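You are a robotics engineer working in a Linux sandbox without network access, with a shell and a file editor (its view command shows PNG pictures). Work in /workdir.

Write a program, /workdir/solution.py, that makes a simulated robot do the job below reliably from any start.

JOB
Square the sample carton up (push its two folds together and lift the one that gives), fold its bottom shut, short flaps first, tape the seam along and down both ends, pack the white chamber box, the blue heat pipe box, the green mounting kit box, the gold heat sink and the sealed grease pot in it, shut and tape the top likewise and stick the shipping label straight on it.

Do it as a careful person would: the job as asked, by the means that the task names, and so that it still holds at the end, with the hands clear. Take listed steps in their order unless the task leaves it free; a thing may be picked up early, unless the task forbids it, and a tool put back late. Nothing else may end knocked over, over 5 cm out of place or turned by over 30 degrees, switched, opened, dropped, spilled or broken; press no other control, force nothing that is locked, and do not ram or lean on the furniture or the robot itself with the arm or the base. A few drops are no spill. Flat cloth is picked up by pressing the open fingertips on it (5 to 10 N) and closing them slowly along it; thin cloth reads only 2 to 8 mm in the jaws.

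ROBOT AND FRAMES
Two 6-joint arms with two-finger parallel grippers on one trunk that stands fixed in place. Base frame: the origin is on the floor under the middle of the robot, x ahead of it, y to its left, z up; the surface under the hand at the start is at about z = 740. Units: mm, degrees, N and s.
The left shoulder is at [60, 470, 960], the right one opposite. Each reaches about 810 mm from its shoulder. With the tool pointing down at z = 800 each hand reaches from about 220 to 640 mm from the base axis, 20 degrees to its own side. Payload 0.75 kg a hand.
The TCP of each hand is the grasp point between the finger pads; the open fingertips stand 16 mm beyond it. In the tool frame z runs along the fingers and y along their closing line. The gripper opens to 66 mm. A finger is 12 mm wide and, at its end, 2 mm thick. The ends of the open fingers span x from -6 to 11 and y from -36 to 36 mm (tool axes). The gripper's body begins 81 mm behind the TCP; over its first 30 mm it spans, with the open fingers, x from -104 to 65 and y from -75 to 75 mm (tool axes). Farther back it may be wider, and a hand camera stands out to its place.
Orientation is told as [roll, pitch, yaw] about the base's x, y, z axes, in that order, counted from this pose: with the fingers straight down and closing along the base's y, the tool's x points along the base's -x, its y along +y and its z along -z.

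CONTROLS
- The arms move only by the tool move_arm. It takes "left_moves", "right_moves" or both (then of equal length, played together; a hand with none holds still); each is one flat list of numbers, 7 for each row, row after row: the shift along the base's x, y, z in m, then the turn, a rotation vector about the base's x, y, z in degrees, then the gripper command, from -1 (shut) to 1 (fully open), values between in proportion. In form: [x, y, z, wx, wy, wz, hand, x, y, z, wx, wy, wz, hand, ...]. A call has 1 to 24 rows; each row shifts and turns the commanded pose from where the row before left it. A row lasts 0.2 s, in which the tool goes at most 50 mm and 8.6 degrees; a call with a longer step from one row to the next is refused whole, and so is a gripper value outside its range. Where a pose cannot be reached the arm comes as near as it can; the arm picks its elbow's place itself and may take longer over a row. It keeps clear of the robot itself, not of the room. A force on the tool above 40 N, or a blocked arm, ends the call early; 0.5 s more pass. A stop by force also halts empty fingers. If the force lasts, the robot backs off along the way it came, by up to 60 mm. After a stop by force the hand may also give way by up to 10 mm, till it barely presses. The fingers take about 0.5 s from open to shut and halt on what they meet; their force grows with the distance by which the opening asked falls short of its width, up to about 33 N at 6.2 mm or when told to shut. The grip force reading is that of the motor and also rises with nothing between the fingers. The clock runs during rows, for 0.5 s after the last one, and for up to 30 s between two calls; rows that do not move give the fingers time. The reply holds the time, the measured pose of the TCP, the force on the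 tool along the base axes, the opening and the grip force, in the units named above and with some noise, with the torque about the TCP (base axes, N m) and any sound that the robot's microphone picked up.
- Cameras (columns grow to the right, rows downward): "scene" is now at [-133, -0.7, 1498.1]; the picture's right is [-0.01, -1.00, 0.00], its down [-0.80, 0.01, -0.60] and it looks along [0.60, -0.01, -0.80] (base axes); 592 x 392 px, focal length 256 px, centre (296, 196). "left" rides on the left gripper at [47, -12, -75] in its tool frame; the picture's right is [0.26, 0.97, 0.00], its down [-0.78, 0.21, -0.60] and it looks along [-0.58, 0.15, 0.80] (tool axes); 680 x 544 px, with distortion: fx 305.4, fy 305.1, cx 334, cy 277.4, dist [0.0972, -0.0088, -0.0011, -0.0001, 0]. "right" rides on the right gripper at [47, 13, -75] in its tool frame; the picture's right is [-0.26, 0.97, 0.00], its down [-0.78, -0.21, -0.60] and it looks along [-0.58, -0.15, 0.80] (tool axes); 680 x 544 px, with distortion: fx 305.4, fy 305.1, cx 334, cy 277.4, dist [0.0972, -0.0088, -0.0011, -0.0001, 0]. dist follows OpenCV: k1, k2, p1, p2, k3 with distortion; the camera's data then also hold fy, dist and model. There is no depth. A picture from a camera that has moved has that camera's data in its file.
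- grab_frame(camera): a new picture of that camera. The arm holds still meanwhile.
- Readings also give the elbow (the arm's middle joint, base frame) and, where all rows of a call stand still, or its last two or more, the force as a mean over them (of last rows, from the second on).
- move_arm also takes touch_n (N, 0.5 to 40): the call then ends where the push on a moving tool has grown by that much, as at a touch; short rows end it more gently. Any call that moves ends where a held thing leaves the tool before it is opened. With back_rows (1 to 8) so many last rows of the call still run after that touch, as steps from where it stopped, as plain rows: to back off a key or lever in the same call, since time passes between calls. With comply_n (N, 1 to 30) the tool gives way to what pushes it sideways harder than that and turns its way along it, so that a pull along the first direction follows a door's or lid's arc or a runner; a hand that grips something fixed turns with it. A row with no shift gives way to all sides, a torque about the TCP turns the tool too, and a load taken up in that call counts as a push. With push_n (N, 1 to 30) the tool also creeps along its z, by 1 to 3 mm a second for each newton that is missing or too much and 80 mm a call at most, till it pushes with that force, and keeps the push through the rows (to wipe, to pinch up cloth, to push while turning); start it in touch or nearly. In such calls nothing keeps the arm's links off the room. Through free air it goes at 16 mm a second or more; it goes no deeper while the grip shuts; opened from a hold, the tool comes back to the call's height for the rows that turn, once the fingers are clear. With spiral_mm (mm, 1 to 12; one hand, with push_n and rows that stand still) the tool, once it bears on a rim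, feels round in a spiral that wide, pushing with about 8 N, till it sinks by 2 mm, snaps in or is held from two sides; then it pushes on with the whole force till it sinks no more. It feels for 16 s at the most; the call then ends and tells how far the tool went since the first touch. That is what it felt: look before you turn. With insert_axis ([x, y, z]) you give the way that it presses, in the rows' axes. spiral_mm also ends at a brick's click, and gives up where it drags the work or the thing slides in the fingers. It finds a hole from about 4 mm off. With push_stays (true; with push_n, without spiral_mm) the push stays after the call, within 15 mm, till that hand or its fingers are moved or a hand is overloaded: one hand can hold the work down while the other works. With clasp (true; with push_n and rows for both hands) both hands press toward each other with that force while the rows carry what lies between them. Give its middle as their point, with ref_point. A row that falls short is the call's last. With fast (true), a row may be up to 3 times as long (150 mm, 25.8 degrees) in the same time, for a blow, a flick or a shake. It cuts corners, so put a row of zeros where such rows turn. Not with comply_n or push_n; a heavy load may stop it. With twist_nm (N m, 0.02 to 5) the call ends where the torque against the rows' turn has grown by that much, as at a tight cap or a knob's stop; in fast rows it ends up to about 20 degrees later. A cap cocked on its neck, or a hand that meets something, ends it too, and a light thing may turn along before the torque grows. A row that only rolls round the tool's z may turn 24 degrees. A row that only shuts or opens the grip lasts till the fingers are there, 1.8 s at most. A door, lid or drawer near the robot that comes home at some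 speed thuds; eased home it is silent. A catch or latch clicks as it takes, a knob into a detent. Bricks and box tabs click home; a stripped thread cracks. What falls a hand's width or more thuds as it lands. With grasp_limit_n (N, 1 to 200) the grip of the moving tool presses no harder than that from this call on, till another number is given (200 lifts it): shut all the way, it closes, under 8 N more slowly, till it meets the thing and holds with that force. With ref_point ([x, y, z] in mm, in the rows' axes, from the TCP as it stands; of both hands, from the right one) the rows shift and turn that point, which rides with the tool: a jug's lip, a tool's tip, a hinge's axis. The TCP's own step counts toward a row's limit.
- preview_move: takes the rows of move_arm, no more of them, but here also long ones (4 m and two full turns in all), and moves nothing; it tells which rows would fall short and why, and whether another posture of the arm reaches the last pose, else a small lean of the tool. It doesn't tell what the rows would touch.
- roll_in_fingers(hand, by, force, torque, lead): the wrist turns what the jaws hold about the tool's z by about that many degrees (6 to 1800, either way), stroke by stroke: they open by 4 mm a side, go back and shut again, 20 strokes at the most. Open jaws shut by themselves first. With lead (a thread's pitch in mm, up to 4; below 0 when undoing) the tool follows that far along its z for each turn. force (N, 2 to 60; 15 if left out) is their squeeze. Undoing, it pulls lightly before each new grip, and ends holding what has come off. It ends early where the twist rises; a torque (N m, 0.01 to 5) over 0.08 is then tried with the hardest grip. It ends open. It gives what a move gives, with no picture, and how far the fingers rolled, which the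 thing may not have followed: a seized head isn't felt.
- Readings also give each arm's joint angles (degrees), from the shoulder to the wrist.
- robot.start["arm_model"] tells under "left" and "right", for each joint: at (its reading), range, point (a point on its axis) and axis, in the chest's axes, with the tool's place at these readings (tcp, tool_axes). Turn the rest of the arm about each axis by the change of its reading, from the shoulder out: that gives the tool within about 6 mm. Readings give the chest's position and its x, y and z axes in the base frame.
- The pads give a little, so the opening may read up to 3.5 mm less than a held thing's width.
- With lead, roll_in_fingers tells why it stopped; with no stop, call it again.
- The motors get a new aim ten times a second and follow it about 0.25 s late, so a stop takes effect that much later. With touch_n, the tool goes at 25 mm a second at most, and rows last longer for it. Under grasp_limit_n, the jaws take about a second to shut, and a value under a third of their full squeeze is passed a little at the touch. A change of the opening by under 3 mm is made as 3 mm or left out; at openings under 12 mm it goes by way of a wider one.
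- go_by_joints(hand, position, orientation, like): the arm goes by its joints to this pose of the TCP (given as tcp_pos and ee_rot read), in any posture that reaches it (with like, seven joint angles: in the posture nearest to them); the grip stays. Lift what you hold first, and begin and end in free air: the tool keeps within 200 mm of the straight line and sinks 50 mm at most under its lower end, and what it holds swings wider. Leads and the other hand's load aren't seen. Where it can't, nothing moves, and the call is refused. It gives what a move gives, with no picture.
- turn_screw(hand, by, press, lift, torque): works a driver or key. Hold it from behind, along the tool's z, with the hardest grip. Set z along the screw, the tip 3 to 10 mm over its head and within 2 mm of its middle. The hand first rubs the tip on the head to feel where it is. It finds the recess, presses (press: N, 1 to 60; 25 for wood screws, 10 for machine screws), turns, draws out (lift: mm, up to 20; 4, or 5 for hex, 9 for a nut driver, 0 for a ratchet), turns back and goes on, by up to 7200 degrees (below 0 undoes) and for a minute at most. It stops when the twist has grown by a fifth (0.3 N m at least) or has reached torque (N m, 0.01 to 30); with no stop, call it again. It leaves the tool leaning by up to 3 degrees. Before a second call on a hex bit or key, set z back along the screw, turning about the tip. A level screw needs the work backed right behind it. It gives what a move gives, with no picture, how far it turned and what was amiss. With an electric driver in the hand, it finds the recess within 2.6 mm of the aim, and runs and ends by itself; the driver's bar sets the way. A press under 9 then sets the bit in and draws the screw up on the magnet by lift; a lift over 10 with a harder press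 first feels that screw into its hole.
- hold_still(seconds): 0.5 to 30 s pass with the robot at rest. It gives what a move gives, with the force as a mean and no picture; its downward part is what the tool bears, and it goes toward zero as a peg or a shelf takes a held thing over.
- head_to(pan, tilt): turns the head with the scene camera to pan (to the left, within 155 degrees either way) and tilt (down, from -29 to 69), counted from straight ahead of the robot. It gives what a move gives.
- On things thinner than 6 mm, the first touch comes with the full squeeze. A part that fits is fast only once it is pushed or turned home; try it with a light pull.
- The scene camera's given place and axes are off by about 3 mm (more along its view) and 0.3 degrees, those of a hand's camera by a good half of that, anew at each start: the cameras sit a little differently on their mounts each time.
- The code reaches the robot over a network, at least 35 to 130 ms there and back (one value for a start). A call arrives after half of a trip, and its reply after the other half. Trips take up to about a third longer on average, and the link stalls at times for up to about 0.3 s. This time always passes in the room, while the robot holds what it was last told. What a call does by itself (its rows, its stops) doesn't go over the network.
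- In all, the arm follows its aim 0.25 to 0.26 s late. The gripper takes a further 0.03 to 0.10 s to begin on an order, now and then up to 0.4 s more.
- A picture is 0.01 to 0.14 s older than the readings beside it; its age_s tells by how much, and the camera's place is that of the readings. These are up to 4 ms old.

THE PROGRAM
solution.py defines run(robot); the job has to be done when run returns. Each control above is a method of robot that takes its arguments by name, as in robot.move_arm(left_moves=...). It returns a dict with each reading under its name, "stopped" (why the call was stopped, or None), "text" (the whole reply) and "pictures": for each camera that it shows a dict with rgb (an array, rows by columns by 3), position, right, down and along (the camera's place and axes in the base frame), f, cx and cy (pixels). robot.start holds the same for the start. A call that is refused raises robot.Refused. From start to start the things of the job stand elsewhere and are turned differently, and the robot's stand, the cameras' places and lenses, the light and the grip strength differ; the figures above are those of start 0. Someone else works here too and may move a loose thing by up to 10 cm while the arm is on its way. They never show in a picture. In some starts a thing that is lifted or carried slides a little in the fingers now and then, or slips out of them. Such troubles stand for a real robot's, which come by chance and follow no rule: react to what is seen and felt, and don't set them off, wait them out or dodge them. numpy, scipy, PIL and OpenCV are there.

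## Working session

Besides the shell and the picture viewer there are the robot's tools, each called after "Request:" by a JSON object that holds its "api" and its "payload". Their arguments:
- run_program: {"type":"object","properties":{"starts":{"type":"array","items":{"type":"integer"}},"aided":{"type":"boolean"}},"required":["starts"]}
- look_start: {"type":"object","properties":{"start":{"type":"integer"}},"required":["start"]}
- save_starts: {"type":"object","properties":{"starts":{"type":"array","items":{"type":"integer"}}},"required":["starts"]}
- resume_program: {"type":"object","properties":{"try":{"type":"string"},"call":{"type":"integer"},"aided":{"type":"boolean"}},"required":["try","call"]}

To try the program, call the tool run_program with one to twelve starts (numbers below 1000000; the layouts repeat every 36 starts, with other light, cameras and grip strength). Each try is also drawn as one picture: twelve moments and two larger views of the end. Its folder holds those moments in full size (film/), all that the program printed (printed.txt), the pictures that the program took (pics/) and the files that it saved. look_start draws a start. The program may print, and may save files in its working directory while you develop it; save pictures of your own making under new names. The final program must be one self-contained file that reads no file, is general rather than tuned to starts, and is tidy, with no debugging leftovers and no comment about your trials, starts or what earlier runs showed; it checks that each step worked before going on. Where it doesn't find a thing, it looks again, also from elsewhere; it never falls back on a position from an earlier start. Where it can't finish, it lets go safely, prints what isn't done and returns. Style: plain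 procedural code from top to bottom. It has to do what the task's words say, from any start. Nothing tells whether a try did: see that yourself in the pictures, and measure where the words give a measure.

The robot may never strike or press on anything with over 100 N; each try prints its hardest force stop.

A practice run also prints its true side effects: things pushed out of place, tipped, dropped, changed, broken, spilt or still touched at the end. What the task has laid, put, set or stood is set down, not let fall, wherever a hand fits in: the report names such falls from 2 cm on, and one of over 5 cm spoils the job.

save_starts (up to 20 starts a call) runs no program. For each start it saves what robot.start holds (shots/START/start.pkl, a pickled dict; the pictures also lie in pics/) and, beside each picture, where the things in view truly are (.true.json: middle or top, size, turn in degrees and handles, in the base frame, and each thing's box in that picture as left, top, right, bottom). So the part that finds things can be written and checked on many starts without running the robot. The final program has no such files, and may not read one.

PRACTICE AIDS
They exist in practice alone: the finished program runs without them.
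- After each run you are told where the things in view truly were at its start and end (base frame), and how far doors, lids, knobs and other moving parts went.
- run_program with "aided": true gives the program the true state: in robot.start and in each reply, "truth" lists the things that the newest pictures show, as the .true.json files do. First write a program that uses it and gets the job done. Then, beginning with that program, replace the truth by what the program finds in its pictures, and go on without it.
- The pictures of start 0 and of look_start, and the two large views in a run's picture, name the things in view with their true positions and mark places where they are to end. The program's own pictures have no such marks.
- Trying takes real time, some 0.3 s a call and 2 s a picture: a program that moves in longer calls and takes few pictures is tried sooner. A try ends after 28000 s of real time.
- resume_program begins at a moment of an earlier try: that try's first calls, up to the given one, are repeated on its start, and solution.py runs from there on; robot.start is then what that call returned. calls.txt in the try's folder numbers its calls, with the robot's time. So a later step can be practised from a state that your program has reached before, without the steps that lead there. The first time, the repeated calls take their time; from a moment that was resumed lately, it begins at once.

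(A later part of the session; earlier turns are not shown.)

```bash
cd /workdir/dev; cat sq.py; cat e8.py
```

```text
def cs(a): return np.cos(np.radians(a)), np.sin(np.radians(a))
def tag(t): S['tag'] = t
def track(options=None, **poses): return play({h: through(h, p) for h, p in poses.items()}, **(options or {}))
def shifted(g, v, jaw=None): return g[0] + v, g[1], g[2] if jaw is None and len(g) > 2 else jaw
def backed(g, by, jaw=None): return shifted(g, -by * g[1][:, 2], jaw)
def at_tip(tip, R, jaw, x=2.5, y=0): return tip - R @ A(x, y, 16), R, jaw
def leaning(out, tilt, jaw_line=None):
    """A hand that points down and leans towards out; without jaw_line its big camera is on the upper side."""
    z = -out * cs(tilt)[1] - UP * cs(tilt)[0]
    return frame(z, x=out - UP * 0.1) if jaw_line is None else frame(z, y=jaw_line)
def draw_back(*hands): return swing(**{h: (np.r_[SIDE[h] * 25, -22, 104, S['goal'][h][3:]], None) for h in hands})
def reach(**ways):
    """Brings each hand to the first of its poses, in the wrist posture that suits all of them."""
    ends = {}
    for h, poses in ways.items():
        Q, room = plan(h, poses)
        if Q is None: raise Trouble(f'the {h} hand cannot follow the way from {np.round(poses[0][0])}')
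        ends[h] = (Q[0], poses[0][2])
    flips = [h for h in ends if ends[h][0][4] * S['goal'][h][4] < 0]
    if flips: draw_back(*flips)
    for h in flips: jump(h, np.r_[S['goal'][h][:3], ends[h][0][3:]])
    return swing(wait=1, **ends)
def dense(poses, step=30):
    out = [poses[0]]
    for b in poses[1:]: out += line(out[-1], b, rows_for(out[-1], b, step))
    return out
def open_up(flat, height=10, over=121):
    e = Rz(flat[2]) @ A(1, 0, 0); a = np.cross(UP, e); c = A(flat[0], flat[1], TABLE) - 20 * a; gap = 40
    def stop(out, z, tilt=18): return at_tip(c - (205 + out) * e + z * UP, leaning(-e, tilt), 50, -3)
    def fork(tip, tilt=25):
        R = frame(-e * cs(tilt)[1] - UP * cs(tilt)[0], x=-a)
        return at_tip(tip, R, gap, 2.5, np.sign(R[:, 1] @ e) * gap / 2)
    def beside(out, z): return fork(c + (205 + out) * e + z * UP)
    def arc(t):
        tilt = np.interp(t, (20, 60, 100, 160), (25, 40, 40, 10)); (ct, st_), (cw, sw) = cs(t), cs(max(t, 90 - tilt))
        fold = c + (35 + 170 * ct) * e + (4 + 170 * st_) * UP
        seat = CARD * (e * st_ - UP * ct) - (e * cw + UP * sw) * (gap * cs(tilt)[1] - CARD * (1 + ct)) / sw
        return fork(fold + seat * np.interp(t, (10, 35), (0, 1)) + np.interp(t, (9, 25, 50, 70), (22, 13, 2, 0)) * unit(c - 205 * e - fold), tilt)
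    tag('over'); swing(wait=1, right=beside(14, 70), left=stop(12, 70))
    go(step=20, right=beside(14, 15), left=stop(12, 18)); settle(*HANDS)
    tag('down'); go(step=7, wait=1, right=beside(14, -5), left=stop(12, 2)); felt = pose('right')[0][2] - beside(14, 0)[0][2]; st(f'table {felt:.1f}')
    c2 = felt * UP
    go(step=9, wait=1, right=beside(12, felt + height)); miss = pose('right')[0][2] - goal('right')[0][2]; st('level')
    S['trim']['right'][2] -= miss
    go(step=6, right=beside(-19, felt + height), left=stop(-5, 3)); st('touch')
    tag('lift'); track(right=[shifted(arc(t), c2) for t in (3.5, 5, 7, 9, 12)]); st('12')
    track(right=[shifted(arc(t), c2) for t in (15, 19, 24)]); st('24')
    def pressed(t): return shifted(arc(t), c2 - np.interp(t, (66, 84, 95, 120), (0, 3, 3, 0)) * UP)
    T = (30, 36, 42, 48, 54, 60, 66, 72, 78, 84, 88)
    track(right=[pressed(t) for t in T], left=[stop(np.interp(t, (30, 50, 88), (-5, -3, 1)), np.interp(t, (30, 88), (4, 13)), np.interp(t, (24, 88), (18, 44))) for t in T]); st('88')
    tag('bend'); track(left=[shifted(goal('left'), -e * u + UP * v) for u, v in ((8, 3), (18, 14), (35, 40), (60, 80), (85, 120), (110, 160), (140, 190))]); st('left off')
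    track(right=[pressed(t) for t in list(np.linspace(88, over, 10)[1:]) + [over] * S.get('dwell', 2)]); st('over')
    track(right=[shifted(arc(t), c2 + 2 * UP) for t in np.linspace(over, 104, 7)[1:]] + [shifted(arc(t), d * UP) for t, d in ((98, 6), (93, 12), (88, 24), (85, 45), (85, 80))])
def flap_frame(carton, i):
    """Middle of the hinge of the flap on wall i, with its axes: along the hinge, inward, out of the tube."""
    p, R, angle = carton; mid, B, size = carton_boards(angle, np.zeros((2, 4)))[3 * i]
    return p + R @ (mid + size[2] * UP), R @ B
def pinch(carton, i, along, lean, jaw=None, depth=11):
    """The hand that holds flap i by its free edge; lean is towards the end of the hinge that has its sign."""
    H, B = flap_frame(carton, i); side = np.sign(lean) * B[:, 0]
    return H + along * B[:, 0] + (FLAP - depth) * B[:, 2], frame(-B[:, 2] * cs(abs(lean))[0] - side * cs(abs(lean))[1], x=S.get('flip', 1) * side), jaw
def stages(keys, step=30):
    """Poses of the carton, as (middle, rotation, angle), through the given ones."""
    out = [keys[0]]
    for a, b in zip(keys, keys[1:]):
        turn = rvof(b[1] @ a[1].T); n = int(max(np.linalg.norm(b[0] - a[0]) / step, (np.linalg.norm(turn) + abs(b[2] - a[2])) / 6.5)) + 1
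        out += [(a[0] + (b[0] - a[0]) * t, rv(turn * t) @ a[1], a[2] + (b[2] - a[2]) * t) for t in np.arange(1, n + 1) / n]
    return out
def steer(keys, grips, name):
    """Takes the carton by two flaps, leads it through the key poses and lets go."""
    way = stages(keys); ways = {}
    for h, g in grips.items():
        held = [pinch(c, *g) for c in way]; out0, out1 = way[0][1][:, 2], way[-1][1][:, 2]
        ways[h] = [shifted(held[0], out0 * 42 - held[0][1][:, 2] * 15, 56)] + held + [shifted(held[-1], out1 * 48, 56)]
    tag(name + ' reach'); reach(**ways); settle(*HANDS)
    tag(name + ' grip'); go(step=15, wait=1, **{h: w[1] for h, w in ways.items()}); jaws(left=0, right=0, wait=3); st(f"gripped {width('left')} {width('right')}")
    tag(name); track(**{h: w[2:-1] + w[-2:-1] for h, w in ways.items()}); st(f"led {width('left')} {width('right')}")
    jaws(left=56, right=56, wait=3); go(step=20, **{h: w[-1] for h, w in ways.items()}); st('free')
def standing(x, y, yaw, up=0, angle=90): return A(x, y, TABLE + FLAP + HALF[0] + up), Rz(yaw), angle
def clasp(keys, grips, name, squeeze=7):
    """Takes the carton between both hands by two walls, leads it through the key poses and lets go."""
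    way = stages(keys); ways = {}; touch = {}
    for h, (n, w, lean, offset) in grips.items():
        half = np.abs(n) @ A(LONG, WIDE, 0) / 2 + CARD
        def hand(carton, off): return riding(carton, wall_hand(n, w, lean, -1, n * (half + off) + offset))
        ways[h] = [shifted(hand(way[0], 40), 70 * UP), hand(way[0], 22)] + [hand(c, -squeeze) for c in way] + [hand(way[-1], 6), hand(way[-1], 25), shifted(hand(way[-1], 45), 70 * UP)]
    tag(name + ' reach'); reach(**ways); go(wait=1, **{h: w[1] for h, w in ways.items()}); settle(*HANDS)
    tag(name + ' grip'); go(step=7, wait=1, **{h: w[2] for h, w in ways.items()}); st('clasped')
    tag(name); track(**{h: w[3:-3] + w[-4:-3] for h, w in ways.items()}); st('led')
    track(**{h: dense(w[-3:]) for h, w in ways.items()}); st('free')
def stand_up(carton, place):
    p, R, angle = carton; end = standing(*place); yaw = np.degrees(np.arctan2(R[1, 0], R[0, 0]))
    keys = [(p, R, 90), (p + 40 * UP, R, 90), ((p + end[0]) / 2 * A(1, 1, 0) + 922 * UP, Rz((yaw + place[2]) / 2) @ Rx(45), 90), standing(*place, 20), standing(*place, 10), standing(*place, 4), standing(*place, -2)]
    clasp(keys, {h: (A(SIDE[h], 0, 0), unit(A(0, -1, -1)), 28, A(0, 5, 0)) for h in HANDS}, 'stand')
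def flap_tip(carton, i, angle, radius, along=0, off=0):
    H, B = flap_frame(carton, i); c, s = cs(angle)
    return H + along * B[:, 0] + radius * (B[:, 2] * c + B[:, 1] * s) + (CARD / 2 + off) * (B[:, 2] * s - B[:, 1] * c)
def fold_short(carton, top=125):
    def hand(h, t, off=0):
        return at_tip(flap_tip(carton, 2 - int(SIDE[h]), t, np.interp(t, (0, 90), (58, 47)), 0, off), leaning(SIDE[h] * carton[1][:, 0], np.interp(t, (0, 80), (52, 40))), 0, np.interp(t, (35, 60), (-3, 8)))
    ways = {h: [shifted(hand(h, 0, 25), 50 * UP), hand(h, 0, 25), hand(h, 0, 8)] + [hand(h, t) for t in list(np.arange(8, top, 11)) + [top, top]] for h in HANDS}
    tag('short reach'); go(**{h: w[0] for h, w in ways.items()}); settle(*HANDS)
    tag('short'); track(**{h: dense(w) + w[-1:] for h, w in ways.items()}); st('folded')
    track(**{h: [hand(h, top - 15), hand(h, top - 32)] + [backed(hand(h, top - 32), d) for d in (30, 70, 110)] for h in HANDS}); st('released')
def fold_long(carton):
    e = carton[1][:, 0]
    def hand(h, t, off=0):
        return at_tip(flap_tip(carton, 1 - int(SIDE[h]), t, 58, 14, off + 2), leaning(SIDE[h] * e, 45), 0, 5)
    ways = {h: [shifted(hand(h, 0, 30), 62 * UP), hand(h, 0, 30), hand(h, 0, 8)] + [hand(h, t) for t in (8, 19, 30, 41, 52, 63, 74, 84, 92, 95, 95)] for h in HANDS}
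    tag('long reach'); go(**{h: w[0] for h, w in ways.items()}); settle(*HANDS)
    tag('long'); track(**{h: dense(w) + w[-1:] for h, w in ways.items()}); st('folded')
    track(**{h: [hand(h, t) for t in (80, 65, 50)] + [shifted(hand(h, 50), d * UP) for d in (25, 50)] for h in HANDS}); st('released')
def wall_hand(n, w, lean, camera, spot):
    """Carton frame: both open fingertips on the wall at spot, whose normal is n; the fingers lean towards w."""
    R = frame(-n * cs(lean)[0] + w * cs(lean)[1], x=-camera * w - camera * n * 0.5)
    return spot - R @ A(8 if camera > 0 else -3, 0, 16), R
def riding(carton, hand, jaw=66): return carton[0] + carton[1] @ hand[0], carton[1] @ hand[1], jaw
WATCH = 1200
def st(tag): 
    T = S['truth']; c = T.get('sample carton', {})
    brief(f"{tag} ang {angle_now()} C {c.get('centre')} {c.get('yaw')} {c.get('tilt')} {now(*[w + ' bottom flap' for w in ('left', 'right', 'front', 'back')]) if c.get('tilt', 0) > 45 else ''}", *HANDS)
def angle_now():
    l, b, r = now('left wall', 'back wall', 'right wall'); return l if l is not None else r if r is not None else 180 - b if b is not None else 90
def see(lying=False):
    look('scene'); c = S['truth']['sample carton']; t = angle_now(); R = Rz(c['yaw']) @ Rx(90 * lying); st('see')
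    return A(*c['centre']) - R @ carton_boards(t, np.zeros((2, 4)))[0][0], R, t
def pipeline(flat, height, over, top):
    open_up(flat, height, over); carton = see(True); checkpoint('open')
    if not 68 < carton[2] < 112: return
    stand_up(carton, (350, 0, -90)); carton = see(); checkpoint('stood')
    fold_short(carton, top); carton = see(); checkpoint('short')
    S['flip'] = 1; steer([carton, (carton[0] + 10 * UP, *carton[1:]), standing(350, -50, -30, 10), standing(350, -50, -30, -1)], {'left': (2, 25, 42), 'right': (0, 25, 42)}, 'yaw'); carton = see(); checkpoint('yawed')
    fold_long(carton); carton = see(); checkpoint('long')
def main(robot):
    flat = cached(robot); look('scene'); S['dwell'] = 15 if start_no() == 108 else 2
    pipeline(flat, *{0: (9.5, 146, 125), 36: (8, 152, 140), 72: (11, 140, 150), 108: (9.5, 140, 130)}[start_no()])
```

```bash
cd /workdir/dev; cat kin.py vis.py mot.py devx.py mk.sh dry.py
```

```text
import numpy as np, cv2, time, pickle
from scipy.spatial.transform import Rotation as Rot
from scipy.optimize import least_squares
DOWN = np.diag([-1.0, 1.0, -1.0])
SIDE = {'left': -1.0, 'right': 1.0}
LIMITS = np.array([[-175, 175], [-104, 70], [2, 178], [-175, 175], [-105, 126], [-175, 175]], float)
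def A(*v): return np.array(v, float)
def unit(v):
    v = np.asarray(v, float); return v / np.linalg.norm(v)
def rot_of(rpy): return Rot.from_euler('xyz', rpy, degrees=True).as_matrix() @ DOWN
def rpy_of(R): return Rot.from_matrix(R @ DOWN).as_euler('xyz', degrees=True)
def rv(v): return cv2.Rodrigues(np.radians(np.asarray(v, float)))[0]
def rvof(R): return np.degrees(Rot.from_matrix(R).as_rotvec())
def Rx(a):
    c, s = np.cos(np.radians(a)), np.sin(np.radians(a)); return np.array([[1, 0, 0], [0, c, -s], [0, s, c]])
def Ry(a):
    c, s = np.cos(np.radians(a)), np.sin(np.radians(a)); return np.array([[c, 0, s], [0, 1, 0], [-s, 0, c]])
def Rz(a):
    c, s = np.cos(np.radians(a)), np.sin(np.radians(a)); return np.array([[c, -s, 0], [s, c, 0], [0, 0, 1]])
def wrap(a): return (a + 180) % 360 - 180
def frame(z, y=None, x=None):
    z = unit(z)
    if y is not None:
        y = np.asarray(y, float); y = unit(y - z * (y @ z)); x = np.cross(y, z)
    else:
        x = np.asarray(x, float); x = unit(x - z * (x @ z)); y = np.cross(z, x)
    return np.column_stack([x, y, z])
def shoulder(h): return A(60, -470 * SIDE[h], 960)
def chain(h, q):
    R1 = Rz(q[0]); R2 = R1 @ Ry(q[1]); R3 = R2 @ Ry(q[2]); R4 = R3 @ Rz(q[3]); R5 = R4 @ Ry(q[4]); R6 = R5 @ Rz(q[5])
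    s = shoulder(h); e = s + R2 @ A(59.55, 0, 300); w = e + 300 * R3[:, 2]
    return w + 199.7 * R6[:, 2], R6, np.array([s, s, e, e, w, w]), np.array([R1[:, 2], R2[:, 1], R3[:, 1], R4[:, 2], R5[:, 1], R6[:, 2]])
def fk(h, q): return chain(h, q)[:2]
def ik(h, p, R, near=None, margin=1.0):
    w = p - 199.7 * R[:, 2] - shoulder(h)
    up, d = np.hypot(59.55, 300), np.linalg.norm(w)
    c = (d * d - up * up - 300 ** 2) / (2 * up * 300)
    if abs(c) > 0.995: return None
    bend = np.arccos(c); lean = np.degrees(np.arctan2(59.55, 300))
    a1 = np.degrees(np.arctan2(w[1], w[0]))
    a2 = np.degrees(np.arctan2(np.hypot(w[0], w[1]), w[2]) - np.arctan2(300 * np.sin(bend), up + 300 * np.cos(bend))) - lean
    a3 = np.degrees(bend) + lean
    M = (Rz(a1) @ Ry(a2 + a3)).T @ R
    out = []
    for s in (1, -1):
        q = A(a1, a2, a3, np.degrees(np.arctan2(s * M[1, 2], s * M[0, 2])), s * np.degrees(np.arccos(np.clip(M[2, 2], -1, 1))), np.degrees(np.arctan2(s * M[2, 1], -s * M[2, 0])))
        if np.all(q > LIMITS[:, 0] + margin) and np.all(q < LIMITS[:, 1] - margin): out.append(q)
    if not out: return None
    near = A(0, 0, 90, 0, 60, 0) if near is None else near
    return min(out, key=lambda q: np.abs(q - near)[3:].sum())
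def joints_of(r, h):
    q = np.array(r[h + '_joint angles'], float)[[0, 1, 3, 4, 5, 6]]
    return q * A(SIDE[h], 1, 1, SIDE[h], 1, SIDE[h])
def project(cam, P):
    c = (np.asarray(P, float) - cam['p']) @ cam['R']
    z = np.maximum(c[..., 2], 1e-3); x, y = c[..., 0] / z, c[..., 1] / z
    k1, k2, p1, p2 = cam['dist'][:4]
    r2 = np.minimum(x * x + y * y, 3.5); g = 1 + k1 * r2 + k2 * r2 * r2
    return np.stack([cam['fx'] * (x * g + 2 * p1 * x * y + p2 * (r2 + 2 * x * x)) + cam['cx'], cam['fy'] * (y * g + p1 * (r2 + 2 * y * y) + 2 * p2 * x * y) + cam['cy']], -1)
def rays(cam, uv):
    uv = np.asarray(uv, float).reshape(-1, 1, 2)
    K = np.array([[cam['fx'], 0, cam['cx']], [0, cam['fy'], cam['cy']], [0, 0, 1]])
    xy = cv2.undistortPoints(uv, K, cam['dist']).reshape(-1, 2)
    return np.column_stack([xy, np.ones(len(xy))]) @ cam['R'].T
def on_plane(cam, uv, z):
    d = rays(cam, uv); return cam['p'] + d * ((z - cam['p'][2]) / d[:, 2])[:, None]
def camera_of(pic):
    R = np.column_stack([pic['right'], pic['down'], pic['along']]).astype(float)
    u, _, v = np.linalg.svd(R)
    return {'p': np.array(pic['position'], float), 'R': u @ v, 'fx': float(pic['f']), 'fy': float(pic.get('fy', pic['f'])), 'cx': float(pic['cx']), 'cy': float(pic['cy']), 'dist': np.array(pic.get('dist', [0] * 5), float), 'rgb': pic.get('rgb')}
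from scipy.ndimage import map_coordinates
TABLE = 740.0
LONG, WIDE, CARD, FLAP = 240.0, 170.0, 3.9, 86.3
HALF = (50.7, 46.8, 50.7, 46.8)
def carton_boards(angle, flaps):
    """Walls and flaps as (middle, axes, half sizes). Carton frame: x along the first long wall, z from bottom to top."""
    u = A(np.cos(np.radians(angle)), np.sin(np.radians(angle)), 0)
    ex, ez = A(1, 0, 0), A(0, 0, 1)
    boards = []
    lift = CARD * max(0.0, u[0]) / 2
    for i, (along, mid, length) in enumerate(((ex, -u * WIDE / 2 - A(0, lift, 0), LONG), (u, ex * LONG / 2 - A(0, lift, 0), WIDE), (-ex, u * WIDE / 2 + A(0, lift, 0), LONG), (-u, -ex * LONG / 2 + A(0, lift, 0), WIDE))):
        inward = np.cross(ez, along)
        boards.append((mid, np.column_stack([along, inward, ez]), A(length / 2 + (0 if angle < 30 else CARD / 2), CARD / 2, HALF[i])))
        for end, sign in enumerate((-1, 1)):
            a = np.radians(flaps[end][i]); out = sign * ez * np.cos(a) + inward * np.sin(a)
            boards.append((mid + sign * ez * HALF[i] + out * FLAP / 2, np.column_stack([along, np.cross(out, along), out]), A(length / 2 - CARD, CARD / 2, FLAP / 2)))
    return boards
def placed(boards, p, R): return [(p + R @ c, R @ B, s) for c, B, s in boards]
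def edge_marks(boards, gap):
    marks = []
    for i, (c, B, s) in enumerate(boards):
        for k in range(3):
            if s[k] < 5: continue
            n = max(2, int(2 * s[k] / gap))
            for a in (-1, 1):
                for b in (-1, 1):
                    v = np.zeros((n, 5)); v[:, 0] = i; v[:, 1] = k
                    v[:, 2 + k] = (np.arange(n) + 0.5) / n * 2 - 1; v[:, 2 + (k + 1) % 3] = a; v[:, 2 + (k + 2) % 3] = b
                    marks.append(v)
    return np.vstack(marks)
def mark_points(boards, marks):
    C, B, H = (np.array(v) for v in zip(*boards)); i = marks[:, 0].astype(int)
    return C[i] + np.einsum('nij,nj->ni', B[i], H[i] * marks[:, 2:]), B[i, :, marks[:, 1].astype(int)]
def first_hit(boards, origin, D):
    C, B, H = (np.array(v) for v in zip(*boards))
    o = np.einsum('bij,bi->bj', B, origin - C)[:, None]; d = np.einsum('bij,ni->bnj', B, D); d[np.abs(d) < 1e-9] = 1e-9
    t1, t2 = (-H[:, None] - o) / d, (H[:, None] - o) / d
    lo, hi = np.minimum(t1, t2).max(2), np.maximum(t1, t2).min(2)
    lo = np.where((lo <= hi) & (lo > 0), lo, np.inf)
    return lo.min(0), lo.argmin(0)
def prepare(cam):
    f = cv2.GaussianBlur(cam['rgb'].astype(np.float32), (0, 0), 0.7)
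    r, b, light = f[..., 0], f[..., 2], f.max(2)
    grey = (light > 90) & (light < 248) & (r < 1.45 * b) & (b < 1.3 * r)
    cast = np.median(r[grey] / b[grey]) if grey.sum() > 100 else 1.1
    cam['warm'] = r - cast * b
    cam['share'] = cam['warm'] / (r + 12)
    cam['light'] = light
    cam['dark'] = 0.3 * np.percentile(light, 90)
    return cam
def outline(cam, boards, marks):
    P, T = mark_points(boards, marks); D = P - cam['p']; far = np.linalg.norm(D, axis=1, keepdims=True)
    uv = project(cam, P); h, w = cam['light'].shape
    keep = (uv[:, 0] > 3) & (uv[:, 0] < w - 4) & (uv[:, 1] > 3) & (uv[:, 1] < h - 4) & (D @ cam['R'][:, 2] > 0.45 * far[:, 0])
    P, T, D, far, uv, marks = P[keep], T[keep], D[keep], far[keep], uv[keep], marks[keep]
    N = np.cross(D / far, T); size = np.linalg.norm(N, axis=1, keepdims=True); N = N / np.maximum(size, 1e-6)
    hit = [np.isfinite(first_hit(boards, cam['p'], D + N * s)[0]) for s in (0.25, -0.25, 6, -6)]
    N = N * np.where(hit[0], -1, 1)[:, None]
    keep = (hit[0] != hit[1]) & np.where(hit[0], ~hit[3], ~hit[2]) & (size[:, 0] > 0.25)
    t = project(cam, P + T) - uv; n = np.column_stack([t[:, 1], -t[:, 0]]); n /= np.linalg.norm(n, axis=1, keepdims=True) + 1e-9
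    n *= np.sign(((project(cam, P + N) - uv) * n).sum(1))[:, None]
    return marks[keep], uv[keep], n[keep]
def find_edges(cam, uv, n, reach):
    s = np.arange(-reach - 4, reach + 4.1, 0.5); at = uv[:, None] + n[:, None] * s[:, None]
    warm, share, light = (map_coordinates(cam[k], [at[..., 1], at[..., 0]], order=1, mode='constant', cval=0) for k in ('warm', 'share', 'light'))
    m = len(s); i = np.arange(8, m - 8)
    good = (share[:, i - 5] > 0.22) & (share[:, i - 8] > 0.22) & (share[:, i + 7] < 0.6 * share[:, i - 6]) & (share[:, i + 7] < 0.25) & (light[:, i + 7] > cam['dark']) & (warm[:, i - 5] > 12)
    a, b, c = (warm[:, i + j - 2] - warm[:, i + j + 2] for j in (-1, 0, 1))
    score = np.where(good & (b >= a) & (b >= c), b * (1 - 0.3 * np.abs(s[i]) / reach), 0)
    at = np.arange(len(uv)), score.argmax(1)
    return score[at] > 4, s[i][at[1]] + 0.25 * (a - c)[at] / np.minimum((a - 2 * b + c)[at], -1e-6)
def fit_outline(scene, x0, spread, reaches, gap=14, start=None):
    """scene(x) gives the cameras and the boards; x is fitted so that the outline lies on the card's edge."""
    x = np.array(x0 if start is None else start, float); spread = np.asarray(spread, float)
    marks = edge_marks(scene(x)[1], gap)
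    for reach in reaches:
        cams, boards = scene(x); found = []; total = 0
        for cam in cams:
            m, uv, n = outline(cam, boards, marks); total += len(m)
            ok, s = find_edges(cam, uv, n, reach) if len(m) else (np.zeros(0, bool), np.zeros(0))
            found.append((m[ok], (uv + n * s[:, None])[ok], n[ok]))
        def miss(x):
            cams, boards = scene(x)
            return np.concatenate([((project(cam, mark_points(boards, m)[0]) - uv) * n).sum(1) for cam, (m, uv, n) in zip(cams, found)])
        e = miss(x)
        if len(e) < 8: return x, 0, 9.0, total
        J = np.column_stack([(miss(x + d) - e) / 0.01 for d in np.diag(spread) * 0.01]); step = np.zeros(len(x)); soft = max(0.6, reach / 4)
        for _ in range(6):
            w = 1 / (1 + ((e + J @ step) / soft) ** 2) / (2 * soft) ** 2
            step = np.linalg.solve(J.T @ (J * w[:, None]) + np.eye(len(x)), -J.T @ (w * e) - (x - x0) / spread)
        x = x + step * spread
    e = miss(x)
    return x, int((np.abs(e) < 1.5).sum()), float(np.median(np.abs(e))), total
def flat_pose(x, y, yaw):
    return A(x, y, TABLE + 6.9), Rz(yaw) @ Rx(90)
S = {}
HANDS = ('left', 'right')
UP = A(0, 0, 1)
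class Trouble(Exception):
    """A step did not work and cannot be mended."""
def read_pose(h):
    r = S['reply']; return np.array(r[h + '_tcp_pos'], float), rot_of(r[h + '_ee_rot'])
def joints(h): return joints_of(S['reply'], h) + S['offset'][h]
def pose(h):
    q = joints_of(S['reply'], h); p, R = read_pose(h)
    (p0, R0), (p1, R1) = fk(h, q), fk(h, q + S['offset'][h])
    return p + p1 - p0, R1 @ R0.T @ R
def force(h): return np.array(S['reply'][h + '_force'], float)
def width(h): return float(S['reply'][h + '_width'])
def weight_torque(h, q):
    p, R, at, axes = chain(h, q); s, e, w = at[0], at[2], at[4]; g = np.zeros(6)
    for last, c, kg in ((1, (s + e) / 2, 0.8), (2, e + 0.35 * (w - e), 0.32), (3, e + 0.85 * (w - e), 0.42), (5, p - R @ A(-10, 0, 125), 0.85), (5, p + R @ S['load'][h][0], S['load'][h][1])):
        g[:last + 1] += (np.cross((c - at[:last + 1]) / 1000, A(0, 0, -9.81 * kg)) * axes[:last + 1]).sum(1)
    return g
def aim_for(h, q, way):
    """The pose to command so that the soft joints come to rest at q after turning the given way."""
    g = weight_torque(h, q)
    p, R = fk(h, q - S['offset'][h] - A(0, 0.177, 0.05, 0.17, 0.5, 0) * g + way * A(0.22, 0.68 + 0.074 * abs(g[1]), 0.52, 0.3, 0.3, 0.22))
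    return p + S['trim'][h], R
def begin(robot):
    S.update(robot=robot, reply=robot.start, offset={h: np.zeros(6) for h in HANDS}, fix={c: np.zeros(6) for c in HANDS + ('scene',)}, jaw={h: 66.0 for h in HANDS}, load={h: (np.zeros(3), 0) for h in HANDS}, aim={}, goal={}, way={}, trim={})
    for h in HANDS: resync(h)
def resync(h):
    """After a stop the command lies where the arm is."""
    S['goal'][h] = joints(h); S['way'][h] = np.zeros(6); S['trim'][h] = np.zeros(3); S['aim'][h] = aim_for(h, S['goal'][h], 0)
def anchor(h):
    """Sets the command anew in free air, so that it is known exactly."""
    resync(h); p, R = aim_for(h, S['goal'][h], 0)
    S['reply'] = S['robot'].go_by_joints(hand=h, position=p.tolist(), orientation=rpy_of(R).tolist()); S['aim'][h] = p, R
def play(paths, **options):
    """paths[h]: list of (true joint angles, jaw opening), one for each row. Tells whether it ran to its end."""
    n = max(len(p) for p in paths.values()); rows = {h: [] for h in paths}; aims = {h: [] for h in paths}
    for i in range(n):
        step = {}
        for h, path in paths.items():
            q, jaw = path[min(i, len(path) - 1)]; d = q - S['goal'][h]
            S['way'][h] = np.where(np.abs(d) > 0.03, np.sign(d), S['way'][h]); S['goal'][h] = q
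            if jaw is not None: S['jaw'][h] = jaw
            old, new = S['aim'][h], aim_for(h, q, S['way'][h]); S['aim'][h] = new
            step[h] = (new[0] - old[0], rvof(new[1] @ old[1].T), old)
        parts = max(1, int(np.ceil(max(max(np.linalg.norm(a) / 49.5, np.linalg.norm(b) / 8.55) for a, b, _ in step.values()))))
        for h, (a, b, old) in step.items():
            rows[h] += [[*(a / parts / 1000), *(b / parts), np.clip(S['jaw'][h] / 33 - 1, -1, 1)]] * parts
    for i in range(0, len(rows[h]), 24):
        S['reply'] = S['robot'].move_arm(**{h + '_moves': [float(v) for row in rows[h][i:i + 24] for v in row] for h in rows}, **options)
        if S['reply']['stopped'] or 'out of reach' in S['reply']['text']:
            for h in paths: resync(h)
            return False
    return True
def solve(h, p, R, near=None):
    q = ik(h, np.asarray(p, float), R, S['goal'][h] if near is None else near)
    if q is None: raise Trouble(f'the {h} hand cannot reach {np.round(p)}')
    return q
def through(h, poses):
    path, q = [], S['goal'][h]
    for p, R, jaw in poses:
        q, old = solve(h, p, R, q), q; path.append((q, jaw))
        if np.abs(q - old).max() > 45: raise Trouble(f'the {h} wrist would have to turn over at {np.round(p)}')
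    return path
def plan(h, poses):
    """Joint angles for all poses in the wrist posture that has most room, and that room in degrees."""
    best = (None, -1)
    for side in (1, -1):
        Q = [ik(h, *poses[0][:2], A(0, 0, 0, 0, 900 * side, 0))]
        for p, R, *_ in poses[1:]:
            if Q[-1] is not None: Q.append(ik(h, p, R, Q[-1]))
        if Q[-1] is None or (len(Q) > 1 and np.abs(np.diff(Q, axis=0)).max() > 30): continue
        Q = np.array(Q)
        room = min((Q - LIMITS[:, 0]).min(), (LIMITS[:, 1] - Q).min(), np.abs(Q[:, 4]).min() - 8, Q[:, 2].min() - 25)
        if room > best[1]: best = (Q, room)
    return best
def jump(h, q):
    """Goes by the joints, also into the wrist's other posture."""
    S['trim'][h] = np.zeros(3); way = np.sign(q - S['goal'][h]); p, R = aim_for(h, q, way)
    like = np.insert((q - S['offset'][h]) * A(SIDE[h], 1, 1, SIDE[h], 1, SIDE[h]), 2, 0)
    S['reply'] = S['robot'].go_by_joints(hand=h, position=p.tolist(), orientation=rpy_of(R).tolist(), like=like.tolist())
    S['goal'][h], S['way'][h], S['aim'][h] = q, way, (p, R)
    if S['reply']['stopped']: resync(h)
    return not S['reply']['stopped']
def line(a, b, n):
    turn = rvof(b[1] @ a[1].T)
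    return [(a[0] + (b[0] - a[0]) * t, rv(turn * t) @ a[1], b[2] if len(b) > 2 else None) for t in np.arange(1, n + 1) / n]
def rows_for(a, b, step):
    return max(1, int(np.ceil(max(np.linalg.norm(b[0] - a[0]) / step, np.linalg.norm(rvof(b[1] @ a[1].T)) / min(8, step / 3)))))
def goal(h): return fk(h, S['goal'][h])
def go(step=40, wait=0, options=None, **goals):
    n = max(rows_for(goal(h), g, step) for h, g in goals.items())
    paths = {h: through(h, line(goal(h), g, n)) for h, g in goals.items()}
    return play({h: p + p[-1:] * wait for h, p in paths.items()}, **(options or {}))
def swing(wait=0, **goals):
    """Goes by the joints; a goal is (joint angles, jaw) or (position, rotation, jaw)."""
    for h in goals: S['trim'][h] = np.zeros(3)
    ends = {h: g[0] if len(g[0]) == 6 else solve(h, g[0], g[1]) for h, g in goals.items()}; n = 1
    for h, q in ends.items():
        P = [fk(h, S['goal'][h] + (q - S['goal'][h]) * t) for t in np.linspace(0, 1, 11)]
        n = max([n, int(np.abs(q - S['goal'][h]).max() / 10) + 1] + [int(10 * max(np.linalg.norm(a[0] - b[0]) / 45, np.linalg.norm(rvof(a[1] @ b[1].T)) / 7.8)) + 1 for a, b in zip(P, P[1:])])
    return play({h: [(S['goal'][h] + (q - S['goal'][h]) * min(1, (i + 1) / n), goals[h][-1]) for i in range(n + wait)] for h, q in ends.items()})
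def jaws(wait=3, options=None, **openings):
    return play({h: [(S['goal'][h], w)] * wait for h, w in openings.items()}, **(options or {}))
def settle(*hands):
    """In free air: trims the command by most of what the hand has missed its goal by."""
    for h in hands: S['trim'][h] = np.clip(S['trim'][h] + 0.8 * (goal(h)[0] - pose(h)[0]), -8, 8)
def look(name):
    raw = prepare(camera_of(S['robot'].grab_frame(camera=name)['pictures'][name]))
    raw['name'] = name
    if name != 'scene':
        raw['q'] = joints_of(S['reply'], name); p, R = fk(name, raw['q'])
        raw['mount'] = (R.T @ (raw['p'] - p), R.T @ raw['R'])
    raw['told'] = (raw['p'], raw['R'])
    return corrected(raw, S['offset'].get(name), S['fix'][name])
def corrected(cam, offset, fix):
    p, R = cam['told']
    if cam['name'] != 'scene':
        t, T = fk(cam['name'], cam['q'] + offset); p, R = t + T @ cam['mount'][0], T @ cam['mount'][1]
    return dict(cam, p=p + R @ fix[:3], R=R @ rv(fix[3:]))
def mirror(h, v): return A(v[0], v[1] * SIDE[h], v[2])
def park(*hands):
    swing(**{h: (A(SIDE[h] * 20, -25, 115, 0, 75, SIDE[h] * 20), 66) for h in hands})
def top_view(cam, image, z, box, cell):
    X, Y = np.meshgrid(np.arange(box[0], box[1], cell), np.arange(box[2], box[3], cell), indexing='ij')
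    P = np.stack([X, Y, X * 0 + z], -1); uv = project(cam, P).astype(np.float32)
    uv[(P - cam['p']) @ cam['R'][:, 2] < 10] = -9
    return cv2.remap(image, uv[..., 0], uv[..., 1], cv2.INTER_LINEAR)
FLAT = carton_boards(2, np.zeros((2, 4)))
def find_flat(cam):
    card = np.where(cam['light'] < cam['dark'], 0, np.where((cam['share'] > 0.25) & (cam['share'] < 0.68), 1, -1)).astype(np.float32)
    box, cell = (-20, 800, -560, 400), 5; seen = top_view(cam, card, TABLE + 12, box, cell); best = (-1, None)
    u, v = np.meshgrid(np.arange(-56, 57) * cell, np.arange(-56, 57) * cell, indexing='ij')
    for yaw in range(-140, -39, 3):
        c, s = np.cos(np.radians(yaw)), np.sin(np.radians(yaw)); a, b = np.abs(u * c + v * s), np.abs(v * c - u * s)
        score = cv2.filter2D(seen, -1, np.where((a < 205) & (b < 137), 1, np.where((a < 225) & (b < 157), -1, 0)).astype(np.float32), borderType=cv2.BORDER_CONSTANT)
        i, j = np.unravel_index(score.argmax(), score.shape)
        if score[i, j] > best[0]: best = (score[i, j], A(box[0] + i * cell, box[2] + j * cell, yaw))
    if best[0] < 2200: return None
    x, n, _, _ = fit_outline(lambda x: ([cam], placed(FLAT, *flat_pose(*x))), best[1], [20, 20, 5], [6, 4, 3])
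    return x if n > 20 else None
def view_joints(h, eye, target, roll):
    """Joint angles that put the hand's camera near eye with the target in the clear part of its picture."""
    for _ in range(14):
        z = unit(target - eye); R = frame(z, x=A(-1, 0, 0)); q = ik(h, eye + 75 * z, R, margin=0)
        if q is not None:
            q[5] = roll; R = fk(h, q)[1] @ Ry(20); q = ik(h, eye - R @ A(47, 0, -75), R, q, margin=4)
        if q is not None and q[2] > 40 and q[4] > 15: return q
        eye = eye + 15 * unit(shoulder(h) - eye) * A(1, 1, 0)
def calibrate(scene, flat):
    mid = A(flat[0], flat[1], TABLE); cams = [scene]
    for h in HANDS:
        for offset, roll in (((-20, -130, 340), 10), ((-130, -110, 300), 70), ((-20, -300, 260), 120), ((110, -200, 290), -10), ((-40, -220, 340), -80)):
            q = view_joints(h, np.clip(mid + mirror(h, offset), (270, -900, 0), (560, 900, 2000)), mid, roll * SIDE[h])
            if q is not None: swing(wait=2, **{h: (q, 66)}); cams.append(look(h))
        park(h)
    def world(x):
        offset = {'left': x[3:9], 'right': x[9:15]}; fix = {'left': x[15:21], 'right': x[21:27], 'scene': x[27:33]}
        return [corrected(c, offset.get(c['name']), fix[c['name']] + slack) for c, slack in zip(cams, x[33:].reshape(-1, 6))], placed(FLAT, *flat_pose(*x[:3]))
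    spread = np.r_[10, 10, 2, [0.5, 0.5, 0.5, 1.5, 1.5, 1.5] * 2, [0.6, 0.6, 1, 0.08, 0.08, 0.08] * 2, 3, 3, 5, 0.3, 0.3, 0.3, [1, 1, 1, 0.12, 0.12, 0.12] * len(cams)]
    x, n, error, total = fit_outline(world, np.r_[flat, 0 * spread[3:]], spread, [45, 30, 20, 10, 5, 3, 3, 2, 2], gap=10)
    S['offset'] = {'left': x[3:9], 'right': x[9:15]}; S['fix'] = {'left': x[15:21], 'right': x[21:27], 'scene': x[27:33]}
    for h in HANDS: S['goal'][h] = S['goal'][h] + S['offset'][h]
    log('calibrated', x[:3], n, total, error, x[3:9], x[9:15], x[15:33], np.abs(x[33:].reshape(-1, 6)).max(0))
    return x[:3]
np.set_printoptions(suppress=True, linewidth=220, precision=1)
CALLS = []; LOG = open('log.txt', 'w')
def log(*a): print(' '.join(str(v) for v in ['[%d]' % (len(CALLS) + S.get('call0', 0))] + [np.round(v, 2).tolist() if isinstance(v, np.ndarray) else round(v, 2) if isinstance(v, float) else v for v in a]).replace(',', '').replace('.0 ', ' ').replace('.0]', ']'), file=LOG, flush=True)
class Spy:
    def __init__(s, robot): s.r = robot; s.start = robot.start; s.Refused = robot.Refused
    def __getattr__(s, name):
        def call(**kw):
            r = getattr(s.r, name)(**kw)
            if 'truth' in r: S['truth'] = {t['name']: t for t in r['truth']}
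            if name != 'preview_move':
                CALLS.append((name, {k: v for k, v in kw.items()}, {k: v for k, v in r.items() if k not in ('pictures', 'text')}, pickle.loads(pickle.dumps({k: S.get(k) for k in ('aim', 'goal', 'offset', 'fix')}))))
                if r['stopped']: log('STOP', r['stopped'])
                extra = [l for l in r['text'].splitlines() if not any(l.startswith(k) for k in ('time_s', 'left_', 'right_', 'chest', 'head pan', 'left joints', 'right joints', 'taken', 'stops so far'))]
                if extra and not r['stopped']: log('TEXT', ' | '.join(extra)[:300])
            return r
        return call
def start_no(): return int(os.getcwd().split('start')[-1].split('_')[0])
def show(tag, *hands):
    for h in hands:
        p, R = pose(h); g, G = goal(h)
        log(tag, h[0], 'p', p.round(0), 'err', (p - g).round(1), rvof(R @ G.T).round(1), 'F', force(h), 'w', width(h), 'q', joints(h).round(0))
def carton_truth(tag=''):
    T = S.get('truth', {}); c = T.get('sample carton')
    log(tag, 'carton', (c['centre'], c['yaw'], c['tilt']) if c else None, {n[14:].replace(' flap', '').replace('bottom', 'b').replace('top', 't'): t['now'] for n, t in T.items() if 'now' in t})
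def checkpoint(name):
    n = len(CALLS) + S.get('call0', 0)
    pickle.dump({**{k: v for k, v in S.items() if k != 'robot'}, 'call0': n}, open(f'ck_{name}.pkl', 'wb')); log('CHECKPOINT', name, os.path.basename(os.getcwd()), n)
def restore(robot, run, name):
    S.update(pickle.load(open(f'/workdir/runs/{run}/ck_{name}.pkl', 'rb'))); S['robot'] = robot; S.setdefault('trim', {h: np.zeros(3) for h in HANDS})
def cached(robot):
    """skip the calibration: take it from an earlier run on the same layout"""
    import glob
    begin(robot); anchor('left'); anchor('right'); park(*HANDS); S['reply'] = robot.head_to(pan=0, tilt=52)
    n = start_no(); fs = sorted(glob.glob(f'/workdir/runs/*_start{n}/ck_cal.pkl')); fs = [f for f in fs if f.split('/')[3] >= '007'] or sorted(glob.glob(f'/workdir/runs/*_start{n % 36}/ck_cal.pkl'))
    K = pickle.load(open(fs[-1], 'rb')); S['offset'] = K['offset']; S['flat'] = K['flat']
    if fs[-1].split('/')[3].endswith(f'start{n}'): S['fix'] = K['fix']
    for h in HANDS: S['goal'][h] = S['goal'][h] + S['offset'][h]
    return S['flat']
def now(*names): return [S['truth'].get('sample carton ' + n, {}).get('now') for n in names]
def brief(tag, *hands): log(tag, *[v for h in hands for v in (h[0], (pose(h)[0] - goal(h)[0]).round().astype(int), force(h).round().astype(int))])
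def run(robot):
    watchdog(WATCH)
    try: main(Spy(robot))
    except Trouble as e: log('TROUBLE', e); traceback.print_exc(file=LOG); print('TROUBLE', e)
    finally: pickle.dump(CALLS, open('calls.pkl', 'wb'))
#!/bin/bash
cd /workdir/dev; cat dog.py kin.py vis.py mot.py "${@:1:$#-1}" devx.py "${@: -1}" > ../solution.py; python3 -m py_compile ../solution.py
"""dry run: exec solution pieces with a kinematic stand-in; reports joint trouble and hand collisions"""
import sys,os,json
exec(open('/workdir/dev/dv.py').read())
def box_pts(x,y,z,n=(3,5,2)): return np.stack(np.meshgrid(np.linspace(*x,n[0]),np.linspace(*y,n[1]),np.linspace(*z,n[2])),-1).reshape(-1,3)
BODY=np.vstack([box_pts((-25,25),(-75,75),(-111,-81),(3,9,2)),box_pts((-104,-25),(-22,22),(-135,-92),(5,3,3)),box_pts((25,65),(-25,25),(-111,-75),(3,3,2)),box_pts((-32,32),(-36,36),(-230,-111),(3,3,6))])
def finger_pts(jaw):
    out=[]
    for s in (-1,1):
        for z in (10,0,-15,-30,-50,-70):
            t=16-z
            out+=[(x,s*(jaw/2+y),z) for x in (-3-0.15*t,8+0.12*t) for y in (0,2+0.33*t)]
    return np.array(out,float)
def arm_pts(h,q):
    p,R,at,ax=chain(h,q); return np.array([at[2]+(at[4]-at[2])*t for t in np.linspace(0,1,9)]+[at[0]+(at[2]-at[0])*t for t in np.linspace(0.3,1,5)])
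def sdf(P,box):
    c,B,s=box; d=np.abs((P-c)@B)-s
    return np.linalg.norm(np.maximum(d,0),axis=-1)+np.minimum(d.max(-1),0)
def clear(h,q,jaw,boxes,fingers=False):
    p,R=fk(h,q); P=p+(np.vstack([BODY,finger_pts(jaw)]) if fingers else BODY)@R.T; Q=arm_pts(h,q)
    return {n:min(sdf(P,b).min(),sdf(Q,b).min()-32) for n,b in boxes.items()}
def hands_gap(ql,qr,jl=66,jr=66):
    out=[]
    for h,q,j in (('left',ql,jl),('right',qr,jr)):
        p,R=fk(h,q); out.append((p+np.vstack([BODY,finger_pts(j)])@R.T,arm_pts(h,q)))
    (a,b),(c,d)=out; D=lambda u,v:np.linalg.norm(u[:,None]-v[None],axis=2).min()
    return min(D(a,c)-8,D(a,d)-35,D(b,c)-35,D(b,d)-64)
FIXED={'table':(A(500,0,700),np.eye(3),A(900,900,40)),'platform':(A(-123,0,790),np.eye(3),A(300,640,43))}
def layout(st):
    T=truth(st); c=T['sample carton'] if 'sample carton' in T else None; B=dict(FIXED)
    w=T['sample carton back wall'] if 'sample carton back wall' in T else None; l=T['sample carton left wall']; yaw=T['sample carton inside']['yaw']
    flat=np.r_[A(*l['centre'][:2])+120*(Rz(yaw)@A(1,0,0))[:2],yaw]
    for n,t in T.items():
        if 'size' in t and 'carton' not in n:
            if 'label' in n: B['feeder']=(A(*t['centre'])+Rz(t['yaw'])@A(0,14,-38),Rz(t['yaw']),A(60,72,38))
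            else: B[n.split()[0]]=(A(*t['centre']),Rz(t['yaw']),A(*t['size'])/2)
    B['leaflet']=(A(760,0,873),Ry(20),A(12,210,150))
    return flat,B
TRACE=[]
def play(paths,**o):
    n=max(len(p) for p in paths.values())
    for i in range(n):
        for h,p in paths.items():
            q,j=p[min(i,len(p)-1)]; S['goal'][h]=q
            if j is not None: S['jaw'][h]=j
        TRACE.append((S.get('tag'),dict(S['goal']),dict(S['jaw'])))
    return True
def pose(h): return goal(h)
def jump(h,q):
    a=S['goal'][h]; n=int(np.abs(q-a).max()/10)+1; return play({h:[(a+(q-a)*(i+1)/n,None) for i in range(n)]})
def dry_begin():
    TRACE.clear(); S.update(offset={h:np.zeros(6) for h in HANDS},jaw={h:66 for h in HANDS},goal={h:A(SIDE[h]*20,-25,115,0,75,SIDE[h]*20) for h in HANDS},trim={},load={},tag='')
def report(B,every=1):
    tags=[]; 
    for t,_,_ in TRACE:
        if t not in tags: tags.append(t)
    for t in tags:
        idx=[i for i,x in enumerate(TRACE) if x[0]==t]; o=f'{t:10s} n{len(idx)}'
        for h in HANDS:
            Q=np.array([TRACE[i][1][h] for i in ([idx[0]-1] if idx[0] else [])+idx]); cl=[clear(h,TRACE[i][1][h],66,B) for i in idx[::every]]
            m=min((v,n) for c in cl for n,v in c.items())
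            o+=f" | {h[0]} q{Q[-1].round().astype(int).tolist()} |q5|>{np.abs(Q[:,4]).min():.0f} dq{np.abs(np.diff(Q,axis=0)).max() if len(Q)>1 else 0:.0f} {m[1]} {m[0]:.0f}".replace(', ',' ')
        print(o,f"gap {min(hands_gap(TRACE[i][1]['left'],TRACE[i][1]['right']) for i in idx[::every]):.0f}")
def width(h): return 0
```

View /workdir/runs/012_start108/film.png

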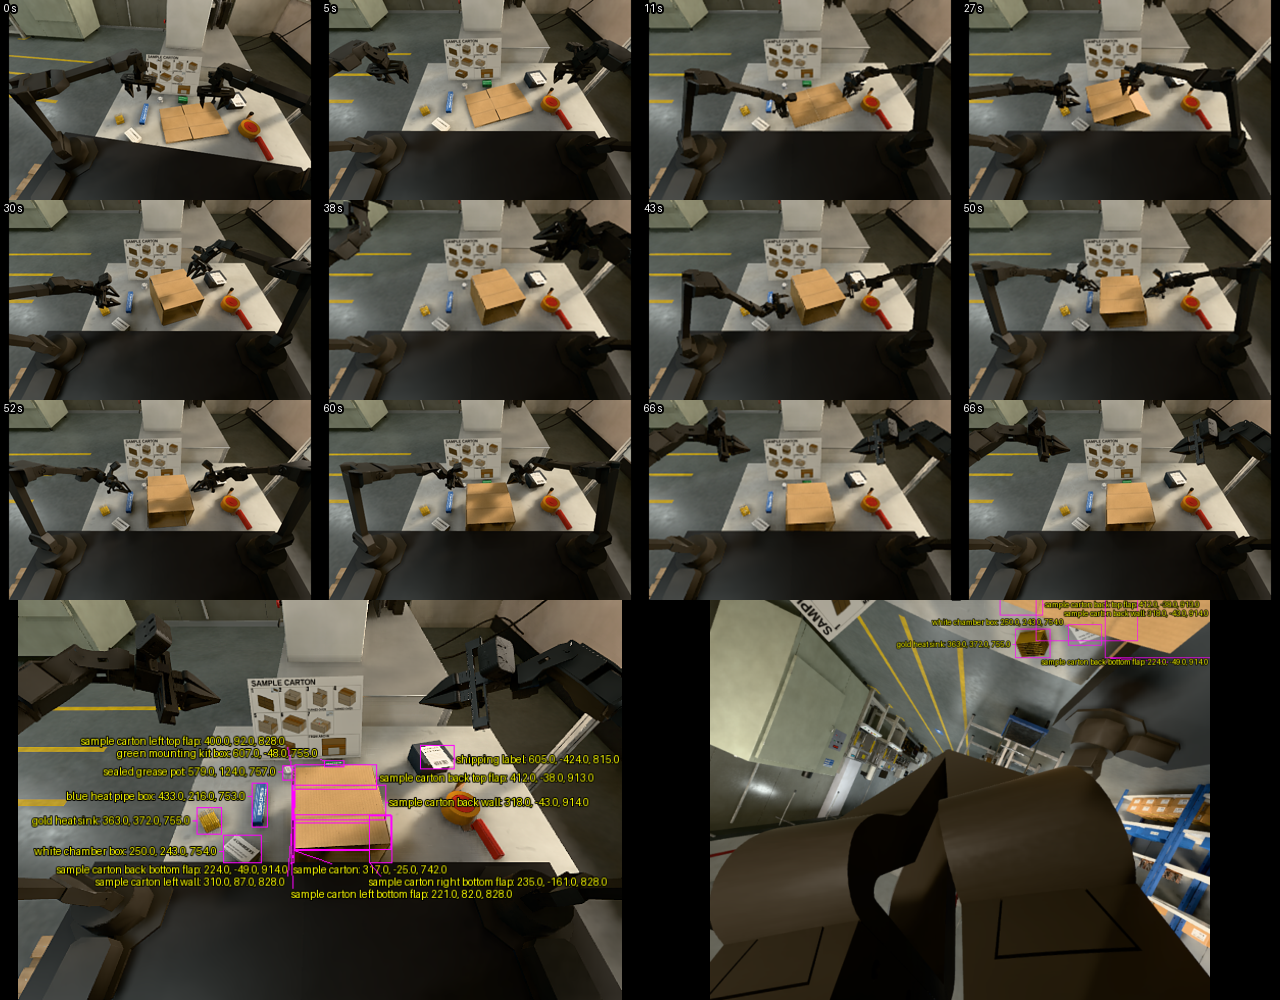

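```bash
cd /workdir/runs/012_start108; sed -n 1,60p log.txt | cut -c1-260; cat calls.txt | cut -c1-150 | sed -n 15,36p; ls film
```

```text
[8] table 2.1 ang 2 C [404 -34 742] -72 0  l [-1 0 2] [-11 14 15] r [1 -1 7] [-19 -6 18]
[9] level ang 2 C [404 -34 742] -72 0  l [-1 0 2] [-10 12 12] r [-2 1 -1] [9 1 -7]
[10] touch ang 2 C [405 -29 742] -72 0  l [1 8 1] [-13 25 16] r [6 -11 1] [13 -8 -4]
[11] 12 ang 10.8 C [405 -30 742] -72 0  l [1 7 1] [-12 23 15] r [6 -13 0] [2 -10 -6]
[12] 24 ang 21 C [406 -30 742] -72 0  l [2 7 1] [-12 22 15] r [7 -11 2] [3 -8 -4]
[13] 88 ang 88.1 C [406 -29 745] -70 2  l [1 3 -4] [2 -1 2] r [5 4 23] [-10 -8 17]
[14] left off ang 87 C [406 -29 742] -70 0  l [1 0 -1] [6 -5 -2] r [5 5 23] [-8 -7 18]
[15] over ang 135 C [417 -41 742] -71 0  l [0 2 -1] [5 -6 -1] r [8 0 21] [-7 -12 16]
[17] see ang 87.9 C [421 -82 742] -71 0  l [-1 3 -1] [5 -3 -1] r [2 0 1] [1 2 -5]
[17] CHECKPOINT open 012_start108 17
[23] clasped ang 86.2 C [425 -84 742] -68 0  l [1 3 -5] [-6 13 5] r [2 -6 0] [10 -3 -7]
[24] STOP stopped in row 20 (left hand): the force on the tool passed its limit at 43 N (the readings are from after the stop); the commanded pose is now the measured one
[24] led ang 101.5 C [383 -36 742] -86 0  l [0 0 0] [3 0 0] r [0 0 0] [4 1 -4]
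[25] free ang 86.2 C [383 -32 742] -85 0  l [-2 -1 -1] [-2 0 -6] r [2 0 5] [0 1 -6]
[26] see ang 85.9 C [383 -32 742] -85 0  l [-2 -1 -1] [-2 0 -6] r [2 0 5] [0 1 -6]
[26] CHECKPOINT stood 012_start108 26
[28] folded ang 91.5 C [307 -41 742] -90 1  l [4 1 5] [5 -2 8] r [0 -1 -1] [0 0 4]
[29] released ang 83.9 C [317 -25 742] -87 0  l [0 -1 0] [9 -5 -3] r [0 1 -2] [10 4 -5]
[30] see ang 83.9 C [317 -25 742] -87 0  l [0 -1 0] [9 -5 -3] r [0 1 -2] [10 4 -5]
[30] CHECKPOINT short 012_start108 30
15 26.7 s move_arm
16 29.5 s move_arm
17 29.6 s grab_frame
18 31.9 s move_arm
19 34.1 s go_by_joints
20 37.9 s go_by_joints
21 42.0 s move_arm
22 43.2 s move_arm
23 45.0 s move_arm
24 49.6 s move_arm
25 51.4 s move_arm
26 51.5 s grab_frame
27 53.4 s move_arm
28 57.8 s move_arm
29 59.4 s move_arm
30 59.5 s grab_frame
31 62.0 s move_arm
32 66.1 s go_by_joints
00_0s.png
01_5s.png
02_11s.png
03_27s.png
04_30s.png
05_38s.png
06_43s.png
07_50s.png
08_52s.png
09_60s.png
10_66s.png
11_66s.png
```

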